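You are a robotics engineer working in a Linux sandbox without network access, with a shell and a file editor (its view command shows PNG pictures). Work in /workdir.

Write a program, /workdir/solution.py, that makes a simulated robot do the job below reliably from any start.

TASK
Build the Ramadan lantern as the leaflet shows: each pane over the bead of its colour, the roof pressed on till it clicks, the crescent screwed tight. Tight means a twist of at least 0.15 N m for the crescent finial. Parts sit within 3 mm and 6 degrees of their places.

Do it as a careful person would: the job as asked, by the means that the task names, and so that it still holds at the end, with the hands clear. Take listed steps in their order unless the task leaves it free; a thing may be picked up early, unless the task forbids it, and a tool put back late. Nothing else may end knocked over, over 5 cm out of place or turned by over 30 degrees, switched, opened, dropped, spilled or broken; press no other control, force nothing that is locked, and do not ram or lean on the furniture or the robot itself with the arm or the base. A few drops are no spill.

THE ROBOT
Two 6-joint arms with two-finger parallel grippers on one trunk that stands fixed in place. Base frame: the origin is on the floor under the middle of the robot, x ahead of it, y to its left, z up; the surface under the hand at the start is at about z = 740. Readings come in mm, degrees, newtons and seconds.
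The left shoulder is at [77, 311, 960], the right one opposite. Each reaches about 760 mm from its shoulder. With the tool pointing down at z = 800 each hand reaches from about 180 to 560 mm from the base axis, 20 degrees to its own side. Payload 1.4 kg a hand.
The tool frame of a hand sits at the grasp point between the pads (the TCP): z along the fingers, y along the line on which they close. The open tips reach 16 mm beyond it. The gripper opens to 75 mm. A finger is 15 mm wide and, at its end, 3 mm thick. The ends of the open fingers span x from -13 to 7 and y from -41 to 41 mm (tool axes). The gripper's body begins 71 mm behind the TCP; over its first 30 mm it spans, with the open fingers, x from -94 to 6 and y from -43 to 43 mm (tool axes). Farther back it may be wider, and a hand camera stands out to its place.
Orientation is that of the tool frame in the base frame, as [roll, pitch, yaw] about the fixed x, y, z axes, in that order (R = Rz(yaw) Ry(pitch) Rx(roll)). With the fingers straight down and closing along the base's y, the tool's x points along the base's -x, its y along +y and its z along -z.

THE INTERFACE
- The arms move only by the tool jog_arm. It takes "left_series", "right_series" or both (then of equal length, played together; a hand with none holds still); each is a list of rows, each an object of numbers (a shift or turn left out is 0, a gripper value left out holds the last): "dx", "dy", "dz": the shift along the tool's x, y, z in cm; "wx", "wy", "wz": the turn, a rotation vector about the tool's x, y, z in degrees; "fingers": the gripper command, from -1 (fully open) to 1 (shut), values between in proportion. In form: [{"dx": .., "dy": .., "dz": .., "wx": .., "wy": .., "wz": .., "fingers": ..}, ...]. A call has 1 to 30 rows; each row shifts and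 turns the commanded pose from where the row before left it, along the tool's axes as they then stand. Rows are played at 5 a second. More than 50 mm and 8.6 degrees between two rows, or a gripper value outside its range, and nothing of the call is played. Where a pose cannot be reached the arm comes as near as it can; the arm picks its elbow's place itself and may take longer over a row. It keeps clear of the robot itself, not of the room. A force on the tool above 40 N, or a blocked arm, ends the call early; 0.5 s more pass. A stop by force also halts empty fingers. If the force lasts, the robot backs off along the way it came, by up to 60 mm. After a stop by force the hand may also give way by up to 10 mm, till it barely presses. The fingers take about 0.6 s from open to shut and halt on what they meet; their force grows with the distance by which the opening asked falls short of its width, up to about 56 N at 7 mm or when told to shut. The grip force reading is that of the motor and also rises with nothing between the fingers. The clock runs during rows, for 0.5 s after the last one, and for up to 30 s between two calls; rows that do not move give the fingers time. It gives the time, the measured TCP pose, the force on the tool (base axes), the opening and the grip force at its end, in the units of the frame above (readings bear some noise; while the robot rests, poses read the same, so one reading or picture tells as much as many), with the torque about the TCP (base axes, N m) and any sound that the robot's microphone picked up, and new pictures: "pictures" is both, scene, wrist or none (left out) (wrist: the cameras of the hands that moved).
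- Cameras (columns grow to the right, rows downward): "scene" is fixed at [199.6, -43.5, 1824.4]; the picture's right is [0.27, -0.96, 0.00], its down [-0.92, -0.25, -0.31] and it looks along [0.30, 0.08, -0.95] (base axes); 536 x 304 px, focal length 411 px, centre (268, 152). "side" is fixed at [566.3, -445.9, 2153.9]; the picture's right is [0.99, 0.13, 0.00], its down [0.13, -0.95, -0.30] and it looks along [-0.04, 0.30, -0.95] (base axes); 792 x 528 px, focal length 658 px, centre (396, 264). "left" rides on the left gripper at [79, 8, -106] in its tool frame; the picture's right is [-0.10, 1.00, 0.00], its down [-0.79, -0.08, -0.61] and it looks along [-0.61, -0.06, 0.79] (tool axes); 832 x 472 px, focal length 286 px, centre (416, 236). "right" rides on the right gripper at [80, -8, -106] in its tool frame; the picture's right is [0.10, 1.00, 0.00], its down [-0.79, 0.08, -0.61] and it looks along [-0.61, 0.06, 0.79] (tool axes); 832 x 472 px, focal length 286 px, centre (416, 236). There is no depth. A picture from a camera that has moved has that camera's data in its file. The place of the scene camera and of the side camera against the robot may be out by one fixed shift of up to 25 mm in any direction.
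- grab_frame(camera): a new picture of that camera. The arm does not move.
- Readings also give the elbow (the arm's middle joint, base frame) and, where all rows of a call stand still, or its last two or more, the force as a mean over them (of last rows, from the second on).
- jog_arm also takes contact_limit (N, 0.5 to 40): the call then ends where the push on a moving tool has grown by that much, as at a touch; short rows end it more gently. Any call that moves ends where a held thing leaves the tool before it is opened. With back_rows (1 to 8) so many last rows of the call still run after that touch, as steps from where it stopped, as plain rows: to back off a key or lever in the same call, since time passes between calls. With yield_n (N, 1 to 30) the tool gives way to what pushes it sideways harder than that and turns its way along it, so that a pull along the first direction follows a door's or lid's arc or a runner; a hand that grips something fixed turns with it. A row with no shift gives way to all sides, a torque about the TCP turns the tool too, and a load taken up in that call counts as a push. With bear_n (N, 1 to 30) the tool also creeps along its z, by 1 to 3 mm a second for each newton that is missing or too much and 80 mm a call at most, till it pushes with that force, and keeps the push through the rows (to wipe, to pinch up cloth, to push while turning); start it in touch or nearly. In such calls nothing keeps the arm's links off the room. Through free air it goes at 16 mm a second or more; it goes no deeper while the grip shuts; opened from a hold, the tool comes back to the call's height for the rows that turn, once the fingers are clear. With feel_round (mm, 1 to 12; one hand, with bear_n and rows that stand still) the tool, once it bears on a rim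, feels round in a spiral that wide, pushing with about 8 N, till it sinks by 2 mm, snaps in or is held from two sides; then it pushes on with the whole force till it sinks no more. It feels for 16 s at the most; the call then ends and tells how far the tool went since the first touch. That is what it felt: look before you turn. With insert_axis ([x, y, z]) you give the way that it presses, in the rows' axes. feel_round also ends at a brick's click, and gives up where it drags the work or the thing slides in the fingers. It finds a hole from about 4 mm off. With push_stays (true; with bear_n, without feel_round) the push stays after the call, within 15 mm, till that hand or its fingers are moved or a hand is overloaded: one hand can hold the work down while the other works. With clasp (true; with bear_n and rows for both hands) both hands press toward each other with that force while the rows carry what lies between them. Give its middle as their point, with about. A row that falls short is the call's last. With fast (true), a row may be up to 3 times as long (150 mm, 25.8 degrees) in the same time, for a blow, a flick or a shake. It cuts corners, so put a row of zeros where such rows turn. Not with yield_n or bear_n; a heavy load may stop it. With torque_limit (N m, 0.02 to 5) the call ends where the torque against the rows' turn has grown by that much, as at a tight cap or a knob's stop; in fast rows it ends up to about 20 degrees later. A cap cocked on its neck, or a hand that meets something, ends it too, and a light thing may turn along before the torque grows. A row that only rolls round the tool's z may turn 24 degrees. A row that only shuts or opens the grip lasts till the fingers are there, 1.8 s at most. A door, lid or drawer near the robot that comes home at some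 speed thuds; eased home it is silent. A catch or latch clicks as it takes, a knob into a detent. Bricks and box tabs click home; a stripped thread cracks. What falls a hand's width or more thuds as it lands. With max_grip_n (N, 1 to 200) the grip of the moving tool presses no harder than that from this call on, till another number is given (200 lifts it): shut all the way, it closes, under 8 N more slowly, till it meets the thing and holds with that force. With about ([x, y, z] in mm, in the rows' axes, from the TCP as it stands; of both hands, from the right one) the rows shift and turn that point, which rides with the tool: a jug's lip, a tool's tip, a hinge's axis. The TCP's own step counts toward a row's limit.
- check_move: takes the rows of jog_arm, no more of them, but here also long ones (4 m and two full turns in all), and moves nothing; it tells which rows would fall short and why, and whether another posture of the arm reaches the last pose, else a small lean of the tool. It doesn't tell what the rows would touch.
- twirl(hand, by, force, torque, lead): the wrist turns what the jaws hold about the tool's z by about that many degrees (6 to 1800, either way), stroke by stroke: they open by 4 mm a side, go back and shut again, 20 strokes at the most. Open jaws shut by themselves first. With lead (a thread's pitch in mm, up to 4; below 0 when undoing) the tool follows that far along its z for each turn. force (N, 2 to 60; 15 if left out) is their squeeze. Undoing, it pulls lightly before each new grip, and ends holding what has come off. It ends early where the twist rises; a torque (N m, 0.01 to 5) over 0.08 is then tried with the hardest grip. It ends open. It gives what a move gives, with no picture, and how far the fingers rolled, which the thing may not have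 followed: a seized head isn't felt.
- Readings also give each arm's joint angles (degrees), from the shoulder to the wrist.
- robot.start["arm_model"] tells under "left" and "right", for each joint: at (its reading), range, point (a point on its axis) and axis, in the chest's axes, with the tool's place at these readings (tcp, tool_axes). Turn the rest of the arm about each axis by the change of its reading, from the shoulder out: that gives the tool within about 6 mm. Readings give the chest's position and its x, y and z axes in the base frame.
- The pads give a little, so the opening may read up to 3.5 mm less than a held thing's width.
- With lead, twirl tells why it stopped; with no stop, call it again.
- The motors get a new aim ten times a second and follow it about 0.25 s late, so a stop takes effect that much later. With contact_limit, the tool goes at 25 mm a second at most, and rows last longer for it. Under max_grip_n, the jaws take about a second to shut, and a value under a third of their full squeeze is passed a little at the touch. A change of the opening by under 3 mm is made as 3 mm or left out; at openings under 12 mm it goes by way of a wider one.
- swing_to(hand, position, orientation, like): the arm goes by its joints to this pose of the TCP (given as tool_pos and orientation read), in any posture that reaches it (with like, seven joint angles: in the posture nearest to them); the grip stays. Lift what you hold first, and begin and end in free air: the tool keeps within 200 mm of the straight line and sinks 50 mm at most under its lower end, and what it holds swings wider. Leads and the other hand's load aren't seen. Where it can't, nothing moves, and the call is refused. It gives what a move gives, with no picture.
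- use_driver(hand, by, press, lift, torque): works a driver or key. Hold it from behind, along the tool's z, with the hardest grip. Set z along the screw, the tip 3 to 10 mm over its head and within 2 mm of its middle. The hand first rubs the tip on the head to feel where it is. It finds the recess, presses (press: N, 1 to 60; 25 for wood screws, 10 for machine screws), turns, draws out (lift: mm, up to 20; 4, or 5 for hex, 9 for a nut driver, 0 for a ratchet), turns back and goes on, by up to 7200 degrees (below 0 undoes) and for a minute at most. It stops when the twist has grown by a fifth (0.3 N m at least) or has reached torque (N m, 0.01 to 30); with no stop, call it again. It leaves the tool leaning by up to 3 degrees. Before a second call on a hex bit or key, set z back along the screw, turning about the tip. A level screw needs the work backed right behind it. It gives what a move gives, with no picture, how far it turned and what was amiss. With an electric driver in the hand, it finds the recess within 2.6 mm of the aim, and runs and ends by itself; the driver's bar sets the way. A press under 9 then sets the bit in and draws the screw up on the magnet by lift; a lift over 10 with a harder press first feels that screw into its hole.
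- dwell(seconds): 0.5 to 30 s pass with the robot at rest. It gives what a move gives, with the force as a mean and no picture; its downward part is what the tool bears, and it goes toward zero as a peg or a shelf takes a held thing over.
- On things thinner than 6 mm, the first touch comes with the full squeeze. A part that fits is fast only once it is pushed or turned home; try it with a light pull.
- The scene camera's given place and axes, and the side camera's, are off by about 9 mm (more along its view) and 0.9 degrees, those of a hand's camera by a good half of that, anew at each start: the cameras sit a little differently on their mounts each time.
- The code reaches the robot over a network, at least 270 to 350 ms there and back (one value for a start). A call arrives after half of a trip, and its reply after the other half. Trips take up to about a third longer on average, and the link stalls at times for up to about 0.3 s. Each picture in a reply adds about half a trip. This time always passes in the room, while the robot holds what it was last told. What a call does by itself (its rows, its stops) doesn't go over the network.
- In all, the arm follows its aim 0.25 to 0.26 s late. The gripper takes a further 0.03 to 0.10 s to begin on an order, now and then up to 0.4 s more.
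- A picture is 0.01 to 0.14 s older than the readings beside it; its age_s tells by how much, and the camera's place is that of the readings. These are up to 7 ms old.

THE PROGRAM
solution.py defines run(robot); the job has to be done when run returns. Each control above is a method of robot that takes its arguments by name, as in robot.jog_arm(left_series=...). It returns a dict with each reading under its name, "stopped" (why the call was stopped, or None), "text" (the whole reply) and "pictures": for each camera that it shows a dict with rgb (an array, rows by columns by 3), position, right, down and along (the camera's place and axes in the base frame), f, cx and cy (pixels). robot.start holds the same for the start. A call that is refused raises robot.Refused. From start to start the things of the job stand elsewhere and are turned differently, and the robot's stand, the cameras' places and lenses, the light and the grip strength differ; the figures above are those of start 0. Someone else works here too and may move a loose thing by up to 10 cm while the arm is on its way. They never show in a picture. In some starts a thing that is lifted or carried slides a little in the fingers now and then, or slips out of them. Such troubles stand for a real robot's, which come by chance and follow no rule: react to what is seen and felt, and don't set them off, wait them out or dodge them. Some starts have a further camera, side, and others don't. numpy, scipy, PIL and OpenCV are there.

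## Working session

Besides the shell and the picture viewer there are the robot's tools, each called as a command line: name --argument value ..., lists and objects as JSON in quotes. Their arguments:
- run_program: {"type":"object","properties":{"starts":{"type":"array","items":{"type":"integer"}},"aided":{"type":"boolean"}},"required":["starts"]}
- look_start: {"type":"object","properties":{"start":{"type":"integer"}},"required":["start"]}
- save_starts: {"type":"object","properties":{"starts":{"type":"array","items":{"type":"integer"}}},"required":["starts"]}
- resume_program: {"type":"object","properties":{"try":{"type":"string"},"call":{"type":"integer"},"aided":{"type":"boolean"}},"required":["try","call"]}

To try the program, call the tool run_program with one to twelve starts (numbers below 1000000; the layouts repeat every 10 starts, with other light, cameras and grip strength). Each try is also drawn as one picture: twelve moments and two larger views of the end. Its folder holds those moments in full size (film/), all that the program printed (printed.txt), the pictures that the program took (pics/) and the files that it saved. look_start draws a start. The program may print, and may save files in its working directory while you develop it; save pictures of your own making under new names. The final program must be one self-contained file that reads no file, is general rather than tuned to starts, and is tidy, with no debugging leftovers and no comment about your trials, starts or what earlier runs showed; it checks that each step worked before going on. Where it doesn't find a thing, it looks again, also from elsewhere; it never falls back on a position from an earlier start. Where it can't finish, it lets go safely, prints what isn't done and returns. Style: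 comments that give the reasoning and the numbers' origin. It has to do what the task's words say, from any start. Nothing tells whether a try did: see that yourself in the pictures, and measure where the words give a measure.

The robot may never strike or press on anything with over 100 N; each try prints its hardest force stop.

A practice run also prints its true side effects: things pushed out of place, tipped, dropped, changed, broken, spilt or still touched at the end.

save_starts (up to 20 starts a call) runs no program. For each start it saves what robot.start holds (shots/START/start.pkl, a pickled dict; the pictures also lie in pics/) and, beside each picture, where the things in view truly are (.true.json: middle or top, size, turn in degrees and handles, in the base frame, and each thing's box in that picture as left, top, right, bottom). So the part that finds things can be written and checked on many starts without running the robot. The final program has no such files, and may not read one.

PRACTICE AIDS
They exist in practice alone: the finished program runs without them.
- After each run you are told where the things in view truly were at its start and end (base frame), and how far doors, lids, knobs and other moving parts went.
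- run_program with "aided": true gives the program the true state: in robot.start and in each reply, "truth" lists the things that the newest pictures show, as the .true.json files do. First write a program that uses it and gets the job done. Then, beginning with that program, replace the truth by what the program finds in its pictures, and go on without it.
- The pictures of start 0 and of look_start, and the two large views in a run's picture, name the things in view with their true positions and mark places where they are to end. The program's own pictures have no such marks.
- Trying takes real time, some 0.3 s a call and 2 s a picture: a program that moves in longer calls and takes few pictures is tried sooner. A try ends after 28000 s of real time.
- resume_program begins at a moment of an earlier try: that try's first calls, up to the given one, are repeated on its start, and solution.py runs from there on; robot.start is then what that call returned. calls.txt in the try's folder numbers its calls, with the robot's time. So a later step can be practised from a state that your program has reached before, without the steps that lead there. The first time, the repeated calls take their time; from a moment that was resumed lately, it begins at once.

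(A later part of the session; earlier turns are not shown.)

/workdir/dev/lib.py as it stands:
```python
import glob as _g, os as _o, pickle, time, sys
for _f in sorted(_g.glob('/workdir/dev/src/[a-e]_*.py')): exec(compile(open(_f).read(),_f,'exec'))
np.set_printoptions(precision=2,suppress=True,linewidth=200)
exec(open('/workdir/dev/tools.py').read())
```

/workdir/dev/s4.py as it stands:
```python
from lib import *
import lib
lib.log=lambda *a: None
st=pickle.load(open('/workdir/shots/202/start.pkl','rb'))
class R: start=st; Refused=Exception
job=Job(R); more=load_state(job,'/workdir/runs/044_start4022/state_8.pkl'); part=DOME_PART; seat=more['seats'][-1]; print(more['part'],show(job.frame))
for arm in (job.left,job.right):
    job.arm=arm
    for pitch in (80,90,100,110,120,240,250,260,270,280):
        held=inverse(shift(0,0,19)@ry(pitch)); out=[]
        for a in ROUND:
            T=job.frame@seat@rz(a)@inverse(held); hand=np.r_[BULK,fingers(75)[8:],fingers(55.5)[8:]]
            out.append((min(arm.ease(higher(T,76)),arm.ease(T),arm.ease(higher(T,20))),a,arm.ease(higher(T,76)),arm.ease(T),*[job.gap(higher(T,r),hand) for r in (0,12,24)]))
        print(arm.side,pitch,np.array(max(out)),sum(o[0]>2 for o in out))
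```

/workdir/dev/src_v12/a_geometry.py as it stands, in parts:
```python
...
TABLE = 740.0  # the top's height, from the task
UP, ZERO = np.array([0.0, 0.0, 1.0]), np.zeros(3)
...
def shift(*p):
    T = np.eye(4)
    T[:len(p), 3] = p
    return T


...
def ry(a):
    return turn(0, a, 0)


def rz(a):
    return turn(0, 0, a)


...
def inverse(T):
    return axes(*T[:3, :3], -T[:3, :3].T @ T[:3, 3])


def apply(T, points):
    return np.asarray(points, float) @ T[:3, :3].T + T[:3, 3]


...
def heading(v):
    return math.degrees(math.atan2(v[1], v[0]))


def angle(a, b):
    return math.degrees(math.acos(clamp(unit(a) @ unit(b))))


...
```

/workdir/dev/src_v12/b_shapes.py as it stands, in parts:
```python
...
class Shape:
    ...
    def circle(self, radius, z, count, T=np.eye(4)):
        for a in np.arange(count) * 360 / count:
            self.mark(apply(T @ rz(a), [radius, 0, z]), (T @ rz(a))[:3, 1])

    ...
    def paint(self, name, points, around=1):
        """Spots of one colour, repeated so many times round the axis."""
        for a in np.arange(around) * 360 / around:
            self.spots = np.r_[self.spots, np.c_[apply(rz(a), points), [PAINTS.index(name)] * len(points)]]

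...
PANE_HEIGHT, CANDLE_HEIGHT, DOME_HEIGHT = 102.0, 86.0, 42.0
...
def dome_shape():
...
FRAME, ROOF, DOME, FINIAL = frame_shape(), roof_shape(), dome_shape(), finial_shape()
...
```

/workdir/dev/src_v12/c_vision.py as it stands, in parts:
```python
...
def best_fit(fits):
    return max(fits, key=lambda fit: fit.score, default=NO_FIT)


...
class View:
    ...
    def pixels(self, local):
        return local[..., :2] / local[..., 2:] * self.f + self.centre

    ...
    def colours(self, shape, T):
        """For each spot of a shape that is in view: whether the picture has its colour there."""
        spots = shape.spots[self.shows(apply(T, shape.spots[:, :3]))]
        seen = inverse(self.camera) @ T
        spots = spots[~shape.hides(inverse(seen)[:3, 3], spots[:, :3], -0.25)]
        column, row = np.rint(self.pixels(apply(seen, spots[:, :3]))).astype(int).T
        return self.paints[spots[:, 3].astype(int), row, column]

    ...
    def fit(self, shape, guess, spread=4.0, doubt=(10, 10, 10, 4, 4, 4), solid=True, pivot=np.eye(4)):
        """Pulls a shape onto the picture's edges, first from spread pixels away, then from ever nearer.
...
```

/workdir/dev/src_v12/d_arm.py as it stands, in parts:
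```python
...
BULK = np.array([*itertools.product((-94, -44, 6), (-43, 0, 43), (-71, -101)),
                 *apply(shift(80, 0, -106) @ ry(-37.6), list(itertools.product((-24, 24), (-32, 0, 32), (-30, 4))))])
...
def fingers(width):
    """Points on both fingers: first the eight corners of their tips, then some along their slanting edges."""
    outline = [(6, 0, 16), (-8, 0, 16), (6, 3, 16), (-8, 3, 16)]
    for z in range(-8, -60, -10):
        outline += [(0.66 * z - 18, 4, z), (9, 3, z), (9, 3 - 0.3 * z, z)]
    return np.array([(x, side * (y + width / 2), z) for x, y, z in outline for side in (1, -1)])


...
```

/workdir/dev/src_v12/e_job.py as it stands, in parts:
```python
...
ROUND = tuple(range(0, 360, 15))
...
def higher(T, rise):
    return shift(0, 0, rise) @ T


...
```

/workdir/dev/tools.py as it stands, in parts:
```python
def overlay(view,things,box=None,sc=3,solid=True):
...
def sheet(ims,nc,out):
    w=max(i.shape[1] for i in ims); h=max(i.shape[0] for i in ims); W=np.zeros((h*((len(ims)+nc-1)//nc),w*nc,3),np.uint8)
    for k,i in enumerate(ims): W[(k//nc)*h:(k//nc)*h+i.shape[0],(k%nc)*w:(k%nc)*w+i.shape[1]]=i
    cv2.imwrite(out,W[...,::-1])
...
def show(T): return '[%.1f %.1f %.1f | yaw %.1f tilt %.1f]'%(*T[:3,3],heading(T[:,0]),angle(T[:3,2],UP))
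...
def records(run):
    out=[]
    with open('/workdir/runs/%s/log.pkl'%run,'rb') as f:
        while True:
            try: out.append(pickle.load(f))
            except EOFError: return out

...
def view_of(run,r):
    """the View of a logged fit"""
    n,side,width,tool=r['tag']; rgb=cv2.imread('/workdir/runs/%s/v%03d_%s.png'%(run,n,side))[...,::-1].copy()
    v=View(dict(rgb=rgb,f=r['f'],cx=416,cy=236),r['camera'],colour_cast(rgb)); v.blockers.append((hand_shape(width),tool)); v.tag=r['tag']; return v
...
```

```bash
cd /workdir/dev; cat src/d_arm.py; cat ed.py mc.sh; sed -n 1,200p mock.py
```

```text
# ---------------------------------------------------------------- one arm

# Link sizes from robot.start["arm_model"]: the shoulder stands 20 off the first axis, the forearm is
# bent by 13.76 degrees, and the TCP lies 44.5 beside the last axis.
SHOULDER_OUT, UPPER_ARM, FOREARM, FOREARM_BEND, WRIST, HAND, TCP_ASIDE = 20, 264, 252.2, 13.76, 74, 166.1, 44.5
JOINT_MIDDLES, JOINT_SPANS = np.array([0, 30, 0, 0, 0, 0]), np.array([120, 88, 165, 88, 88, 118])
# Friction leaves each joint about this far behind its command (degrees, command less reading at rest).
FRICTION = np.array([0.22, 0.52, 0.46, 0.33, 0.28, 0.26])
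STIFFNESS = np.array([80, 80, 80, 10, 10, 10])  # N m per radian, from the force and the lag when pressing
WRIST_POINT = np.array([-TCP_ASIDE, 0, -HAND])
OPEN = 75.0
# The corners of the gripper's body, from the task, and of the camera's housing.
BULK = np.array([*itertools.product((-94, -44, 6), (-43, 0, 43), (-71, -101)),
                 *apply(shift(80, 0, -106) @ ry(-37.6), list(itertools.product((-24, 24), (-32, 0, 32), (-30, 4))))])


PAD = np.array([(-7, 0, 15), (5, 0, 15), (0, 0, 8), (0, 0, 0)])  # points between the pads, from the tips to the TCP


def fingers(width):
    """Points on both fingers: first the eight corners of their tips, then some along their slanting edges."""
    outline = [(6, 0, 16), (-8, 0, 16), (6, 3, 16), (-8, 3, 16)]
    for z in range(-8, -60, -10):
        outline += [(0.66 * z - 18, 4, z), (9, 3, z), (9, 3 - 0.3 * z, z)]
    return np.array([(x, side * (y + width / 2), z) for x, y, z in outline for side in (1, -1)])


def swept(narrow, wide):
    """Points that fill the space in which the fingers' ends move between two openings."""
    return np.array([(x, side * y, z) for z in (16, 9, 2, -5) for x in np.linspace(0.66 * z - 18, 6, 5)
                     for y in np.linspace(narrow / 2, wide / 2 + 3, 4) for side in (1, -1)])


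def off_stand(T):
    """How far the hand at T is ahead of the bound at which check_move begins to warn of the robot's body."""
    x, _, z = apply(T, BULK).T
    return (x + np.maximum(z - 900, 0)).min() - 150


class Arm:
    """Moves one hand by its true pose.

    Joints here are heading, shoulder, elbow, wrist pitch, wrist yaw and roll, with the same signs for both arms.
    """

    def __init__(self, robot, side):
        self.robot, self.side = robot, side
        self.left = 1 if side == 'left' else -1
        self.base = np.array([60.6, 300.0 * self.left, 960.0])
        right, along = unit([-0.0975 * self.left, 0.995, 0]), unit([-0.609, -0.0597 * self.left, 0.791])
        self.mount = axes(right, np.cross(along, right), along, [79.5, 8 * self.left, -106.5])
        self.errors = np.zeros(9)                   # see flex()
        self.lag = np.array([-FRICTION, FRICTION])  # command less reading after a turn backward, and forward
        self.sightings, self.casts = [], []
        self.part = None                            # what it holds
        self.gripped = self.held = None             # that part's pose in the tool's axes: as expected, and as last seen
        self.hold_score = 1.0                       # how well the expected one has fitted
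        self.load_seen = True                       # whether the last picture showed it
        self.heard = ''
        self.read(robot.start)
        self.aim = self.reading

    # -- kinematics

    def pose_of(self, q):
        T = shift(*self.base) @ rz(q[0]) @ shift(SHOULDER_OUT) @ ry(q[1]) @ shift(0, 0, UPPER_ARM)
        T = T @ ry(q[2] - FOREARM_BEND) @ shift(0, 0, FOREARM) @ ry(q[3] + FOREARM_BEND) @ shift(0, 0, WRIST)
        return T @ rx(-q[4]) @ rz(q[5]) @ shift(TCP_ASIDE, 0, HAND)

    def joints_of(self, T):
        """The joints for a tool pose, and by how much the arm could stretch farther."""
        wrist = apply(T, WRIST_POINT) - self.base
        local = rz(-heading(wrist)) @ T
        yaw = math.degrees(math.asin(clamp(local[1, 2])))
        pitch = math.atan2(local[0, 2], local[2, 2]) % (2 * math.pi)
        out = math.hypot(*wrist[:2]) - SHOULDER_OUT - WRIST * math.sin(pitch)
        up = wrist[2] - WRIST * math.cos(pitch)
        bend = math.acos(clamp((out ** 2 + up ** 2 - UPPER_ARM ** 2 - FOREARM ** 2) / (2 * UPPER_ARM * FOREARM)))
        lean = math.atan2(out, up) - math.atan2(FOREARM * math.sin(bend), UPPER_ARM + FOREARM * math.cos(bend))
        shoulder, elbow, pitch = math.degrees(lean), math.degrees(bend) + FOREARM_BEND, math.degrees(pitch)
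        roll = heading((rx(yaw) @ ry(-pitch) @ local)[:, 0])
        q = np.array([heading(wrist), shoulder, elbow, pitch - shoulder - elbow, yaw, roll])
        return q, UPPER_ARM + FOREARM - math.hypot(out, up)

    def flex(self, q, errors):
        """True less read joints: an offset each, and a give that grows with gravity's lever."""
        upper, fore, hand = np.sin(np.radians([q[1], q[1] + q[2] - FOREARM_BEND, q[1] + q[2] + q[3]]))
        levers = np.array([0.6 * upper + 0.45 * fore + 0.15 * hand, 0.75 * fore + 0.25 * hand, hand])
        return errors[:6] + np.array([0, *errors[6:] * (levers - 0.6), 0, 0])

    def true_pose(self, q, errors=None):
        return self.pose_of(q + self.flex(q, self.errors if errors is None else errors))

    def joints_for(self, T):
        """What the joints read when the tool truly stands at T."""
        q = self.joints_of(T)[0]
        return q - self.flex(q - self.flex(q, self.errors), self.errors)

    def room(self, T):
        """What is left at a true pose to the nearest limit: mm of stretch, degrees of a joint or mm to the stand."""
        q, stretch = self.joints_of(T)
        return min(stretch - 4, (JOINT_SPANS - abs(q - self.flex(q, self.errors) - JOINT_MIDDLES)).min(), off_stand(T))

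    def ease(self, T):
        """How well a pose suits the arm; below zero it is out of reach."""
        room = self.room(T)
        return room if room < 2 else min(room, 20) * (1 - abs(self.joints_of(T)[0][4:]).sum() / 500)

    def jacobian(self, point, q):
        """How a point given in the tool's axes moves, in mm for a degree of each joint."""
        return np.transpose([apply(self.true_pose(q + half), point) - apply(self.true_pose(q - half), point)
                             for half in np.eye(6) / 2])

    def big_joints(self, point, offset, q):
        """The step of the three big joints that moves a point of the tool by an offset."""
        rates = self.jacobian(point, q)[:, :3]
        return np.r_[np.linalg.solve(rates.T @ rates + np.eye(3), rates.T @ offset), 0, 0, 0]

    def nearest(self, T):
        """The joint readings for a true pose. Where a joint cannot go that far, the TCP still keeps its place."""
        q, spans = self.joints_for(T), JOINT_SPANS - 1.0  # a degree is left for the lead on friction
        low, high = JOINT_MIDDLES - spans, JOINT_MIDDLES + spans
        low[2] = FOREARM_BEND + 12  # short of the stretched elbow, where the arm's own solver falters
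        if (np.clip(q, low, high) != q).any():
            for _ in range(5):
                q = np.clip(q, low, high)
                q += self.big_joints(ZERO, (T - self.true_pose(q))[:3, 3], q)
        return np.clip(q, low, high)

    @property
    def tool(self):
        return self.true_pose(self.q)

    @property
    def command(self):
        return self.joints_of(self.aim)[0]

    # -- talking to the robot

    def read(self, reply):
        roll, pitch, yaw = reply[self.side + '_orientation']
        self.reply = reply
        self.reading = shift(*reply[self.side + '_tool_pos']) @ rz(yaw) @ ry(pitch) @ rx(roll)
        self.q = self.joints_of(self.reading)[0]  # finer than the joint readings, which are rounded
        self.width = reply[self.side + '_width']
        self.heard += ' '.join(line for line in reply['text'].splitlines() if 'heard' in line)

    def regain_aim(self):
        """Rows are steps from the commanded pose, so after a mishap that is set anew to where the hand rests."""
        place, turned, joints = (self.reply[self.side + key] for key in ('_tool_pos', '_orientation', '_joint angles'))
        with contextlib.suppress(self.robot.Refused):
            self.read(self.robot.swing_to(hand=self.side, position=place, orientation=turned, like=joints))

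    def play(self, commands, width=None, **options):
        """Sends joint commands as rows, 30 to a call. Returns whether a limit given in the options ended them."""
        for first in range(0, len(commands), 30):
            rows, aim = [], self.aim
            for pose in map(self.pose_of, commands[first:first + 30]):
                x = amounts(inverse(aim) @ pose) / [10, 10, 10, 1, 1, 1]
                rows.append(dict(zip(('dx', 'dy', 'dz', 'wx', 'wy', 'wz'), map(float, x))))
                aim = pose
            if width is not None:
                rows[0]['fingers'] = 1 - 2 * float(width) / OPEN
            sent = {name: value for name, value in options.items() if first + 30 >= len(commands) or name != 'pictures'}
            try:
                self.read(self.robot.jog_arm(**{self.side + '_series': rows}, **sent))
            except self.robot.Refused as refusal:
                raise Failed(str(refusal)) from refusal
            self.aim = aim
            trouble = self.reply['stopped'] or ('out of reach' in self.reply['text'] and 'the arm fell short')
            if trouble:
                self.aim = self.reading
                if 'amount asked' in trouble:
                    return True
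                self.regain_aim()
                raise Failed(trouble)
            if self.part and self.width < self.part.width - 8:
                raise Failed('it slipped out of the fingers')
        return False

    def bridge(self, command, least=1):
        """Rows from the present command to this one; a row takes 50 mm and 8.6 degrees at most."""
        x = amounts(inverse(self.aim) @ self.pose_of(command))
        return list(np.linspace(self.command, command, 1 + least + int(max(norm(x[:3]) / 40, norm(x[3:]) / 7)))[1:])

    def follow(self, path, pace=1.0, **options):
        """Runs through a fine list of joint readings, leading each joint by its lag."""
        path = np.array([self.q, *path])
        poses = [self.pose_of(q) for q in path]
        moves = np.array([amounts(inverse(a) @ b) for a, b in zip(poses, poses[1:])])
        # A row is filled to about three quarters; the rest is left for the lead.
        cost = np.maximum(np.linalg.norm(moves[:, :3], axis=1) / 34, np.linalg.norm(moves[:, 3:], axis=1) / 6.5)
        along = np.r_[0, np.cumsum(cost / pace + 1e-6)]
        # Slower rows at both ends keep the soft arm from swinging.
        speeds = np.r_[0.45, np.ones(max(0, math.ceil(along[-1] - 0.75))), 0.3]
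        times = np.r_[0, np.cumsum(speeds)] / speeds.sum() * along[-1]
        rows = np.array([np.interp(times, along, joint) for joint in path.T]).T
        lead, commands, aim = np.clip(self.command - self.q, *self.lag), [], self.aim
        for before, after in zip(rows, rows[1:]):
            lead = np.where(abs(after - before) > 0.02, np.where(after > before, *self.lag[::-1]), lead)
            commands += self.bridge(after + lead)
            self.aim = self.pose_of(commands[-1])
        self.aim = aim
        stopped = self.play(commands + commands[-1:] * ('pictures' in options), **options)
        # A picture is older than its readings, so the arm has to be at rest; nearly stretched, it creeps for a second.
        if 'pictures' in options and (self.q[2] < 45 or abs(self.command - self.q).max() > 1.3):
            self.play([self.command] * 2, pictures='wrist')
        if not stopped and pace > 0.35:  # slower moves may end in touch; the others tell how far gravity drags
            missed = np.where(np.ptp(path, axis=0) > 1.5, path[-1] - self.q, 0)
            self.lag += 0.3 * np.clip(missed, -0.6, 0.6)
        return stopped

    def go(self, *targets, **options):
        """Straight lines through true tool poses; the wrist turns by its joints, so it never winds up."""
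        path, q, points = [], self.q, self.points()
        for target in targets:
            if self.room(target) < -1:
                raise Failed('a pose is out of reach')
            start, end = self.true_pose(q), self.joints_for(target)
            lows = [apply(T, points)[:, 2].min() for T in (start, target)]
            for f in np.linspace(0, 1, 13)[1:-1]:
                T = self.true_pose(q + f * (end - q))
                T[:3, 3] = (start + f * (target - start))[:3, 3]
                # As the hand turns, none of its corners may dip or swing toward the stand.
                T[2, 3] += max(0, np.interp(f, (0, 1), lows) - apply(T, points)[:, 2].min())
                T[0, 3] += max(0, -1 - off_stand(T))
                path.append(self.nearest(T))
            path.append(end)
            q = end
        return self.follow(path, **options)

    def hold(self, **options):
        self.play([self.command], **options)

    def nudge(self, point, offset):
        """Moves a point of the tool a few mm by the three big joints alone, as the wrist's float in their friction.

        The step counts from the readings, so against something firm it builds up little force.
        """
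        move = self.big_joints(point, offset, self.q)
        turning, way = abs(move) > 0.05, (move > 0).astype(int)
        aim = self.q + move
        self.play(self.bridge(np.where(turning, aim + self.lag[way, range(6)], self.command), 2))
        self.lag[way, range(6)] += np.where(turning, 0.45 * np.clip(aim - self.q, -0.5, 0.5), 0)
        self.lag = self.lag.mean(0) + np.outer([-1, 1], np.clip((self.lag[1] - self.lag[0]) / 2, 0.08, 0.9))

    def settle(self, point, target, within=0.7):
        """Brings a point of the tool onto a target in free air; its height matters less."""
        for _ in range(6):
            error = target - apply(self.tool, point)
            error[2] -= np.clip(error[2], -1, 1)
            if norm(error) < within:
                return
            self.nudge(point, error)

    def sink(self, point, target):
        """Lowers a point of the tool in steps, steering it over the target. Returns how far above that it ends."""
        lag, gaps = self.lag.copy(), []
        for _ in range(16):
            error = target - apply(self.tool, point)
            gaps.append(-error[2])
            if gaps[-1] < 0.8 or (len(gaps) > 3 and gaps[-4] - gaps[-1] < 1.2):
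                break
            self.nudge(point, np.clip(error - 0.5 * UP, [-2, -2, -3], 2))
        self.lag = lag  # what was learnt in touch does not hold in free air
        return gaps[-1]

    def press(self, point, force):
        """Builds up a force at a point of the tool by commanding each joint as far ahead as its spring needs."""
        torque = np.degrees(self.jacobian(point, self.q)).T @ force / 1000
        self.play(self.bridge(self.q + self.lag.mean(0) + np.degrees(torque / STIFFNESS), 3))

    def let_go(self, width):
        self.part = None
        self.hold(width=width)

    def still_holds(self):
        """Gives the fingers time to shut. If the part is gone they open again, as they may have caught it by a stud."""
        self.read(self.robot.dwell(seconds=1.5))
        if self.width < self.part.width - 8:
            self.let_go(self.part.opening)
        return bool(self.part)

    def points(self):
        """Points all round the hand and its load, in the tool's axes."""
        load = apply(self.held, self.part.shape.marks[::4, 0]) if self.part else ZERO[None]
        return np.r_[BULK, fingers(OPEN), load]

    # -- the hand's camera

    def view(self):
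        """The newest picture from where the hand stands, taking one if the last reply had none."""
        if self.side not in (self.reply.get('pictures') or {}):
            self.reply['pictures'] = self.robot.grab_frame(camera=self.side)['pictures']
        picture = self.reply['pictures'][self.side]
        self.casts.append(colour_cast(picture['rgb']))
        view = View(picture, self.tool @ self.mount, np.median(self.casts, axis=0))
        view.blockers.append((hand_shape(self.width), self.tool))
        return view

    def find_camera(self):
        """The camera sits up to a centimetre off its given place; the fingers in its picture tell where."""
        for width in (50, 30, None):
            view, hand = self.view(), hand_shape(self.width)
            view.blockers = []
            starts = [shift(x, y, z) for x in (-4, 4) for y in (-5, 0, 5) for z in (-5, 5)]
            fit = best_fit(view.fit(hand, self.tool @ s, 8, (6, 6, 6, 0.4, 0.4, 0.4), solid=False) for s in starts)
            if fit.score > 0.7:
                self.mount = inverse(fit.pose) @ view.camera
                return
            self.hold(width=width)
        print(f'The {self.side} fingers do not show clearly; going by the given place of their camera.')

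    def calibrate(self, seen, info, group):
        """Refits the joints' errors with one more sighting of the frame, which stands level on the table.

        seen is its pose against the camera; sightings of one group show it at the same place.
        """
        noise = np.linalg.inv(info + 1e-6 * np.eye(6)) + np.diag([1, 1, 1, 0.06, 0.06, 0.06])
        self.sightings.append((self.q, self.mount @ seen, np.linalg.cholesky(np.linalg.inv(noise)).T, group))
        places = {g: self.true_pose(q) @ T for q, T, _, g in self.sightings}

        def misfit(x):
            out = [x[:9] / [0.5, 2, 2, 2.5, 2.5, 2.5, 1.5, 1.5, 1.5]]  # the task gives 2 to 6 degrees in all
            for q, T, weight, g in self.sightings:
                dx, dy, yaw = x[9:].reshape(-1, 3)[list(places).index(g)]
                level = shift(places[g][0, 3] + dx, places[g][1, 3] + dy, TABLE) @ rz(heading(places[g][:, 0]) + yaw)
                out.append(weight @ amounts(inverse(level) @ self.true_pose(q, x[:9]) @ T))
            return np.concatenate(out)

        self.errors = least_squares(misfit, np.r_[self.errors, np.zeros(3 * len(places))], loss='soft_l1',
                                    f_scale=2, ftol=1e-3).x[:9]
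def sub(f,a,b,n=1):
    s=open('/workdir/dev/src/'+f).read(); assert s.count(a)>=1,(f,a); open('/workdir/dev/src/'+f,'w').write(s.replace(a,b,n))
def cut(f,a,b,new):
    s=open('/workdir/dev/src/'+f).read(); i=s.index(a); j=s.index(b,i); open('/workdir/dev/src/'+f,'w').write(s[:i]+new+s[j:])
A,B,C,D,J='a_geometry.py','b_shapes.py','c_vision.py','d_arm.py','e_job.py'
#!/bin/bash
# mc.sh first last drops...
a=$1; b=$2; shift; shift
seq $a $b | xargs -P2 -I{} sh -c "python mock.py {} \"\$@\" > /tmp/m{}.txt 2>&1" _ "$@"
for s in $(seq $a $b); do echo "$s: $(grep -v '^seated\|slipped\|^fell\|room\|^time' /tmp/m$s.txt | sed 's/; trying again//; s/ \[.*//' | uniq -c | sed 's/^ *//' | tr '\n' '|' | cut -c1-330) $(grep -c room /tmp/m$s.txt)"; done
# mock.py seed drops...: the job on an ideal robot with ideal vision (smoke test of planning and recovery)
from lib import *
import json
seed=int(sys.argv[1]); DROPS={n:1 for n in sys.argv[2:] if n[0]!='-'}; rng=np.random.default_rng(seed); VERB='-v' in sys.argv
import lib
if not VERB: lib.log=lambda *a: None
PARTS={p.shape.name:p for p in (CANDLE_PART,ROOF_PART,DOME_PART,FINIAL_PART,*PANE_PARTS.values())}
W=[]
for t in json.load(open('/workdir/shots/%d/pics/000_scene.true.json'%(200+seed%10)))['things']:
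    n=[k for k in (*PARTS,'frame') if k in t['name'] and 'board' not in t['name']]
    if n: W.append(dict(name=n[0],T=tpose(t)))
FR=[o for o in W if o['name']=='frame'][0]; FR['T']=shift(*FR['T'][:2,3],TABLE)@rz(heading(FR['T'][:,0]))
for n,p in PARTS.items():
    if not any(o['name']==n for o in W): W.append(dict(name=n,T=shift(480,300*p.side)@p.rests[0][1][0]))
if seed>=100:
    U=rng.uniform; y0=U(-115,95); get=lambda n:[o for o in W if o['name']==n]
    def put(o,x,y,a): m=apply(o['T'],(FRAME if o is FR else PARTS[o['name']].shape).middle); o['T']=shift(x,y)@rz(a)@shift(*-m[:2])@o['T']
    put(FR,U(400,590),-55+y0+U(-50,50),U(0,360))
    ps=[o for o in W if 'pane' in o['name']]; c=np.mean([o['T'][:3,3] for o in ps],0)*[1,1,0]; M=shift(U(495,580),285+y0+U(-25,25))@rz(-87+U(-14,14)-wrap(heading(ps[0]['T'][:,0])+90,180)+90)@shift(*-c)
    for o in ps+get('candle'): o['T']=M@o['T']
    bx,by=U(475,545),-350+y0+U(-30,30)
    while True:
        P=np.array([(bx+U(-110,40),by+U(20,90)),(bx+U(-110,80),by+U(-160,-60)),(bx+U(-130,100),by+U(-160,50))])
        if min(norm(P[0]-P[1]),norm(P[0]-P[2]))>110 and norm(P[1]-P[2])>70 and norm(P-FR['T'][:2,3],) and min(norm(p-FR['T'][:2,3]) for p in P)>150: break
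    for n,p in zip(('roof','dome','finial'),P): put(get(n)[0],*p,U(0,360))
    print('time layout',FR['T'][:2,3].round(),M@np.r_[c,1],P.round().tolist())
def settle_on_table(o,T):
    o['T']=higher(T,TABLE-apply(T,PARTS[o['name']].shape.marks[:,0])[:,2].min())
def fall(o):
    p=PARTS[o['name']]; m=apply(o['T'],p.shape.middle); S=p.rests[1][1] if p is not FINIAL_PART else p.rests[0][1]
    if p.fence or p is CANDLE_PART: S=[T for T in S if abs(T[2,2])<.1]
    while True:
        xy=m[:2]+rng.normal(0,35,2)
        if norm(xy-FR['T'][:2,3])>140 and xy[0]>215 and all(norm(xy-q['T'][:2,3])>70 for q in W if q is not o): break
        m[:2]=xy if xy[0]>215 else m[:2]
    settle_on_table(o,shift(*xy)@S[rng.integers(len(S))]); print('fell',o['name'],show(o['T'])); o['stuck']=bool(p.fence) and rng.random()<.35
class Mock:
    class Refused(Exception): pass
    def __init__(s):
        s.start=pickle.load(open('/workdir/shots/%d/start.pkl'%(200+seed%10),'rb')); s.a={k:Arm(s,k) for k in ('left','right')}; s.held={}; s.n=0; s.strokes=0
        for a in s.a.values(): a.w=75
    def reply(s,stopped=None,text=''):
        r=dict(s.start); r.update(stopped=stopped,text=text+(' now the measured' if stopped else '')); s.n+=1; NCALL[0]=s.n
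        for k,a in s.a.items():
            T=a.pose_of(a.q); r[k+'_tool_pos']=T[:3,3]; r[k+'_width']=a.w; r[k+'_wrist_torque']=[0,0,.4]
            r[k+'_orientation']=[math.degrees(math.atan2(T[2,1],T[2,2])),-math.degrees(math.asin(T[2,0])),heading(T[:,0])]
            if stopped: a.aim=T
        return r
    def jog_arm(s,**k):
        side='left' if 'left_series' in k else 'right'; a=s.a[side]; text=''; assert 0<len(k[side+'_series'])<=30
        for row in k[side+'_series']:
            x=np.array([row[n] for n in ('dx','dy','dz','wx','wy','wz')])*[10,10,10,1,1,1]; assert norm(x[:3])<50 and norm(x[3:])<8.6,x
            a.aim=a.aim@step(x); c=a.joints_of(a.aim)[0]; q=np.clip(a.q,c-FRICTION,c+FRICTION); T=a.pose_of(q); o,H=s.held.get(side,(None,None))
            if a.room(T)<-4: print('  room',round(a.room(T)),q)
            low=apply(T,fingers(a.w))[:,2].min() if o is None or o is FR else min(apply(T,fingers(a.w))[:,2].min(),apply(T@H,PARTS[o['name']].shape.marks[:,0])[:,2].min()+1)
            if o and o['name']=='roof' and (T@H)[2,3]<TABLE+ROOF_SEAT-2 and norm((a.pose_of(a.q)@H-FR['T'])[:2,3])<9: text='heard: snap'; continue
            if not o and a.w<2 and low<TABLE+2:
                for b in W:
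                    if 'pane' in b['name'] and norm(apply(b['T'],51*UP)-apply(a.pose_of(a.q),16*UP))<35: b['T']=shift(*(T-a.pose_of(a.q))[:2,3])@b['T']; b['stuck']=b.get('stuck') and norm((T-a.pose_of(a.q))[:2,3])<4; a.q=a.joints_of(higher(T,TABLE-low))[0]
            if low>TABLE-.5 or T[2,3]>a.pose_of(a.q)[2,3]: a.q=q
            T=a.pose_of(a.q)
            if o and o is not FR and not o.get('on'): o['T']=T@H
            if o is FR:
                new=shift(*(T@H)[:2,3],TABLE)@rz(heading((T@H)[:,0]))
                for b in W:
                    if b.get('on'): b['T']=new@inverse(FR['T'])@b['T']
                FR['T']=new
            if 'fingers' in row:
                w=(1-row['fingers'])*OPEN/2
                if o and w>a.w: s.release(side)
                if w<1 and not o:
                    near=[b for b in W if (FRAME if b is FR else PARTS[b['name']].shape).gaps(apply(inverse(b['T'])@T,PAD)).min()<4 and k.get('max_grip_n') and not b.get('stuck')]
                    near=sorted(near,key=lambda b:-b['T'][2,3])
                    if near: s.held[side]=(near[0],inverse(T)@near[0]['T']); a.w=15 if near[0] is FR else PARTS[near[0]['name']].width
                if side not in s.held: a.w=w
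        if 'torque_limit' in k:
            s.strokes+=1
            if s.strokes>2: s.held[side][0]['T'][2,3]=TABLE+FINIAL_SEAT; return s.reply('the amount asked')
        return s.reply(text=text)
    def release(s,side):
        o,_=s.held.pop(side)
        if o is FR or o.get('on'): return
        if any(h[0] is o for h in s.held.values()): print('passed from',side,show(o['T'])); return
        p=PARTS[o['name']]; o['T']=end_over(p,o['T']) if p.fence and o['T'][2,2]<0 else o['T']; L=inverse(FR['T'])@o['T']
        z={'candle':FLOOR,'roof':ROOF_SEAT,'dome':DOME_SEAT,'finial':FINIAL_START}.get(o['name'],FLOOR)
        if abs(norm(L[:2,3])-(52 if p.fence else 0))<6 and L[2,2]>.97 and L[2,3]<p.entry: o['T'][2,3]=TABLE+z; o['on']=True; print('seated',o['name'],'from',round(L[2,3]-z),'calls',s.n)
        elif apply(o['T'],p.shape.marks[:,0])[:,2].min()<TABLE+15: settle_on_table(o,o['T']); print('laid',o['name'],show(o['T']))
        else: fall(o)
    def dwell(s,seconds): return s.reply()
    def swing_to(s,**k): return s.reply()
    def grab_frame(s,camera): return s.reply()
def init(v,picture,camera,cast=None):
    v.rgb=picture['rgb']; v.f=picture['f']; v.centre=np.array([415.5,235.5]); v.camera=camera; v.blockers=[]; v.tones=np.zeros((472,832,3),np.float32); v.paints=np.zeros((6,472,832),bool)
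def like(o,guess):
    if o is FR: return min((o['T']@rz(a) for a in ROUND[::4]),key=lambda T:angle(T[:3,0],guess[:3,0]))
    p=PARTS[o['name']]; Ts=[o['T']]+[end_over(p,o['T'])]*bool(p.fence)
    return min((T@rz(a) for T in Ts for a in (range(0,360,3) if p.turns is ROUND else p.turns)),key=lambda T:norm(amounts(inverse(guess)@T)[3:]))
def fit(v,shape,guess,spread=4.,*a,**k):
    if shape.name=='hand': return Fit(v.camera@inverse(R.a['left' if v.camera[1,3]>150 else 'right'].mount),.9,100,None)
    near=[o for o in W if o['name']==shape.name.replace('wick','candle') and norm(apply(o['T'],shape.middle)-apply(guess,shape.middle))<35 and abs(o['T'][:3,2]@guess[:3,2])>.8]
    if near and not PARTS.get(shape.name,ROOF_PART).fence: near=[o for o in near if o['T'][:3,2]@guess[:3,2]>0]
    T=like(near[0],guess) if near else guess; n=len(v.edges(shape,T)[0])
    return Fit(T,.9 if near else .3,n,10*np.eye(6)) if n>=12 else NO_FIT
def search(v,shape,stances,around,radius,keep=8):
    return [o['T'] for o in W if o['name']==shape.name and (o is FR or not o.get('on')) and norm(apply(o['T'],shape.middle)[:2]-around[:2])<radius+45 and min(angle(S[:3,2],o['T'][:3,2]) for S in stances)<35]
def share(v,shape,T):
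    return float(round(wrap(heading((inverse(FR['T'])@T)[:,0]))/60)%3==GLASS.index(shape.name[:-5])) if 'bead' in shape.name else 1.
View.__init__=init; View.fit=fit; View.search=search; View.share=share; View.colours=lambda v,s,T: np.ones(5)
colour_cast=lambda rgb:(0,0); blur_of=lambda rgb:0; Arm.calibrate=lambda arm,*a: arm.sightings.append(0)
h0=Job.hover
def hover(job,part,seat):
    n=part.shape.name
    if DROPS.get(n) or DROPS.get(n.split()[0]):
        DROPS[n]=DROPS[n.split()[0]]=0; arm=job.arm; f=rng.uniform(0,.62); over=job.frame@seat; H=TABLE+max(130,job.top)+18; a=job.raised(arm.tool,H)
        arm.go(a,job.raised(shift(*(f*(over-a)[:2,3]))@a,H)); R.release(arm.side); R.a[arm.side].w=0; arm.hold()
    return h0(job,part,seat)
Job.hover=hover
d0=Job.drag
def drag(job,*a): print('drag'); d0(job,*a)
Job.drag=drag
R=Mock(); t=time.time(); run(R); print('time',round(time.time()-t),'calls',R.n,'on',sum(bool(o.get('on')) for o in W))
```

```bash
cd /workdir/dev; cat > s6.py <<'E'
from lib import *
for tilt in (125.5,141.5,180):
  pose=ry(tilt); pose=higher(pose,TABLE-apply(pose,np.array([apply(rz(a),[r,0,z]) for a in range(0,360,10) for r,z in [(23.8, 0), (26.9, 5), (27.7, 13), (28, 20.4), (24.2, 28), (17.6, 35), (8.8, DOME_HEIGHT)]]))[:,2].min())
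  print(tilt,'middle',apply(pose,DOME.middle)[2]-TABLE,'ground',apply(pose,DOME.marks[:,0])[:,2].min()-TABLE)
  first=heading(pose[2])
  for side in (0,180):
    for pitch in list(range(50,111,5))+list(range(250,311,5)):
        T=pose@shift(0,0,19)@rz(first+side)@ry(pitch)
        if T[2,2]<-0.55: print('  ',side,pitch,'off',round(angle(T[:3,2],-UP)),'tcp',round(T[2,3]-TABLE),'bulk',round(apply(T,BULK)[:,2].min()-TABLE),'fingers',round(apply(T,fingers(55.5))[:,2].min()-TABLE))
E
python s6.py; python s4.py
```

```text
125.5 middle 23.766516234199457 ground 1.3197034936490581
   0 250 off 55 tcp 25 bulk -7 fingers 11
   0 255 off 50 tcp 25 bulk 7 fingers 10
   0 260 off 46 tcp 25 bulk 18 fingers 9
   0 265 off 41 tcp 25 bulk 29 fingers 9
   0 270 off 36 tcp 25 bulk 41 fingers 8
   0 275 off 31 tcp 25 bulk 52 fingers 8
   0 280 off 26 tcp 25 bulk 63 fingers 8
   0 285 off 21 tcp 25 bulk 74 fingers 8
   0 290 off 15 tcp 25 bulk 84 fingers 8
   0 295 off 10 tcp 25 bulk 94 fingers 8
   0 300 off 5 tcp 25 bulk 95 fingers 8
   0 305 off 0 tcp 25 bulk 96 fingers 9
   0 310 off 5 tcp 25 bulk 88 fingers 8
   180 50 off 5 tcp 25 bulk 95 fingers 9
   180 55 off 0 tcp 25 bulk 95 fingers 9
   180 60 off 5 tcp 25 bulk 87 fingers 8
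   180 65 off 10 tcp 25 bulk 78 fingers 8
   180 70 off 15 tcp 25 bulk 68 fingers 7
   180 75 off 21 tcp 25 bulk 59 fingers 7
   180 80 off 25 tcp 25 bulk 49 fingers 7
   180 85 off 31 tcp 25 bulk 38 fingers 7
   180 90 off 36 tcp 25 bulk 28 fingers 7
   180 95 off 41 tcp 25 bulk 18 fingers 8
   180 100 off 46 tcp 25 bulk 8 fingers 8
   180 105 off 50 tcp 25 bulk -2 fingers 9
   180 110 off 56 tcp 25 bulk -12 fingers 9
141.5 middle 21.912900096311773 ground 3.299327574179415
   0 265 off 56 tcp 23 bulk -11 fingers 10
   0 270 off 52 tcp 23 bulk 3 fingers 9
   0 275 off 47 tcp 23 bulk 14 fingers 8
   0 280 off 42 tcp 23 bulk 26 fingers 8
   0 285 off 37 tcp 23 bulk 37 fingers 7
   0 290 off 31 tcp 23 bulk 48 fingers 7
   0 295 off 26 tcp 23 bulk 59 fingers 6
   0 300 off 21 tcp 23 bulk 70 fingers 6
   0 305 off 16 tcp 23 bulk 81 fingers 6
   0 310 off 11 tcp 23 bulk 91 fingers 7
   180 50 off 11 tcp 23 bulk 74 fingers 6
   180 55 off 16 tcp 23 bulk 65 fingers 6
   180 60 off 21 tcp 23 bulk 55 fingers 6
   180 65 off 26 tcp 23 bulk 45 fingers 6
   180 70 off 31 tcp 23 bulk 35 fingers 6
   180 75 off 36 tcp 23 bulk 25 fingers 6
   180 80 off 41 tcp 23 bulk 14 fingers 6
   180 85 off 46 tcp 23 bulk 4 fingers 7
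   180 90 off 51 tcp 23 bulk -6 fingers 7
   180 95 off 56 tcp 23 bulk -16 fingers 8
180 middle 21.0 ground 0.0
   0 50 off 50 tcp 23 bulk -3 fingers 7
   0 55 off 55 tcp 23 bulk -13 fingers 7
   0 305 off 55 tcp 23 bulk -7 fingers 9
   0 310 off 50 tcp 23 bulk 6 fingers 8
   180 50 off 50 tcp 23 bulk -3 fingers 7
   180 55 off 55 tcp 23 bulk -13 fingers 7
   180 305 off 55 tcp 23 bulk -7 fingers 9
   180 310 off 50 tcp 23 bulk 6 fingers 8
dome [313.4 8.0 740.0 | yaw -21.7 tilt 0.0]
left 80 [-29.48   0.    -1.43 -29.48   3.69   3.69   3.69] 0
left 90 [  6.35 285.    13.94   6.35  10.    16.7   19.9 ] 4
left 100 [ 16.29 285.    16.29  16.29  11.53  18.23  26.82] 9
left 110 [ 17.37 300.    17.37  17.37  13.28  19.98  29.39] 10
left 120 [ 19.8  330.    19.8   19.8   13.63  21.91  29.02] 8
left 240 [13.84 90.   13.84 13.84 14.03 14.84 21.54] 4
left 250 [12.09 90.   12.09 12.09 12.15 12.49 18.56] 3
left 260 [ 5.17 90.    5.17  5.17  7.77 10.71 16.16] 1
left 270 [-41.95 225.   -41.95 -32.95   2.96   2.96   2.96] 0
left 280 [-47.12 195.   -41.53 -47.12  -8.56 -10.65 -11.8 ] 0
right 80 [-25.73  45.     0.51 -25.73   8.08   8.58   7.78] 0
right 90 [  8.46 120.    16.51   8.46  10.    15.37  15.37] 8
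right 100 [ 16.34 120.    16.34  16.34  11.53  18.23  28.74] 9
right 110 [ 17.4  105.    17.4   17.4   13.28  19.98  29.23] 10
right 120 [19.79 75.   19.79 19.79 13.95 21.91 29.21] 8
right 240 [ 13.79 315.    13.79  13.79  13.87  14.84  21.54] 4
right 250 [ 13.39 315.    13.39  13.39  11.58  12.14  18.56] 3
right 260 [  6.59 315.     6.59   6.59  10.18  11.    15.74] 1
right 270 [-43.93 180.   -43.93 -35.21   0.56   0.56   0.49] 0
right 280 [-43.86 210.   -43.86 -43.86  -6.81  -4.18  -6.26] 0
```

```bash
cd /workdir/dev; cat > s7.py <<'E'
from lib import *
run='044_start4022'; R=[r for r in records(run) if r['kind']=='fit' and r['tag']]
ims=[]
for n in (349,350,353,381,388,415,441,446,521,757):
    g=[r for r in R if r['tag'][0]==n and r['name']=='dome']; r=max(g,key=lambda r:r['score']*min(1,r['count']/70)); v=view_of(run,r); m=apply(r['pose'],DOME.middle)
    s=dome_shape(); s.circle(18.5,0,30)
    P=[shift(*m)@rz(a)@ry(125.5)@shift(*-s.middle) for a in ROUND]
    f=best_fit(v.fit(s,T,6,(8,8,8,10,10,1)) for T in P)
    out=[]
    for pts in ([(27.7,0,12)],[(24.2,0,28)],[(14,0,38)],[(25.6,0,3)],[(21,0,0)],[(14,0,0)],[(7,0,0)]):
        t=copy.copy(s); t.spots=np.zeros((0,4)); t.paint('copper',pts,20); c=v.colours(t,f.pose); out.append('%d/%d'%(c.sum(),len(c)))
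    print(n,'%.2f'%f.score,f.count,show(f.pose),out)
    c=v.pixels(apply(inverse(v.camera)@f.pose,s.middle)).astype(int); x0=int(np.clip(c[0]-60,0,712)); y0=int(np.clip(c[1]-60,0,352))
    im=overlay(v,[(s,f.pose)],(x0,y0,x0+120,y0+120),2); ims.append(im)
    pm=(v.paints[4][y0:y0+120,x0:x0+120]*255).astype(np.uint8); ims.append(cv2.resize(np.dstack([pm]*3),None,fx=2,fy=2))
sheet(ims,4,'/workdir/pics/m.png')
E
python s7.py
```

```text
349 0.94 135 [494.9 -535.4 768.9 | yaw -75.0 tilt 129.7] ['7/10', '5/10', '4/11', '6/10', '4/20', '4/20', '5/20']
350 0.91 135 [491.4 -532.4 769.1 | yaw -46.0 tilt 126.3] ['6/10', '3/10', '0/9', '6/11', '7/20', '19/20', '16/20']
353 0.78 117 [487.7 -528.3 775.0 | yaw -74.9 tilt 126.4] ['5/10', '0/6', '0/0', '9/14', '20/20', '5/20', '3/20']
381 0.83 135 [346.2 -348.7 764.9 | yaw -89.6 tilt 124.2] ['7/10', '0/10', '0/10', '7/11', '14/20', '20/20', '15/20']
388 0.79 118 [330.2 -347.2 776.7 | yaw -89.9 tilt 125.8] ['5/10', '0/7', '0/0', '7/13', '18/20', '5/20', '2/20']
415 0.88 119 [315.9 -253.0 770.7 | yaw 134.7 tilt 126.8] ['5/11', '0/8', '0/0', '6/14', '14/20', '6/20', '2/20']
441 0.98 66 [483.9 -453.1 777.6 | yaw -150.1 tilt 126.3] ['0/8', '0/0', '0/0', '0/20', '20/20', '1/20', '0/20']
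446 0.94 85 [484.0 -450.1 778.0 | yaw -150.3 tilt 127.2] ['1/9', '0/0', '0/0', '3/20', '20/20', '0/20', '0/20']
521 0.84 119 [314.0 -246.1 767.3 | yaw -120.3 tilt 122.5] ['5/11', '0/7', '0/0', '5/14', '17/20', '5/20', '7/20']
757 0.87 119 [305.8 -222.4 771.1 | yaw 135.0 tilt 126.6] ['5/11', '0/7', '0/0', '7/15', '15/20', '4/20', '2/20']
```

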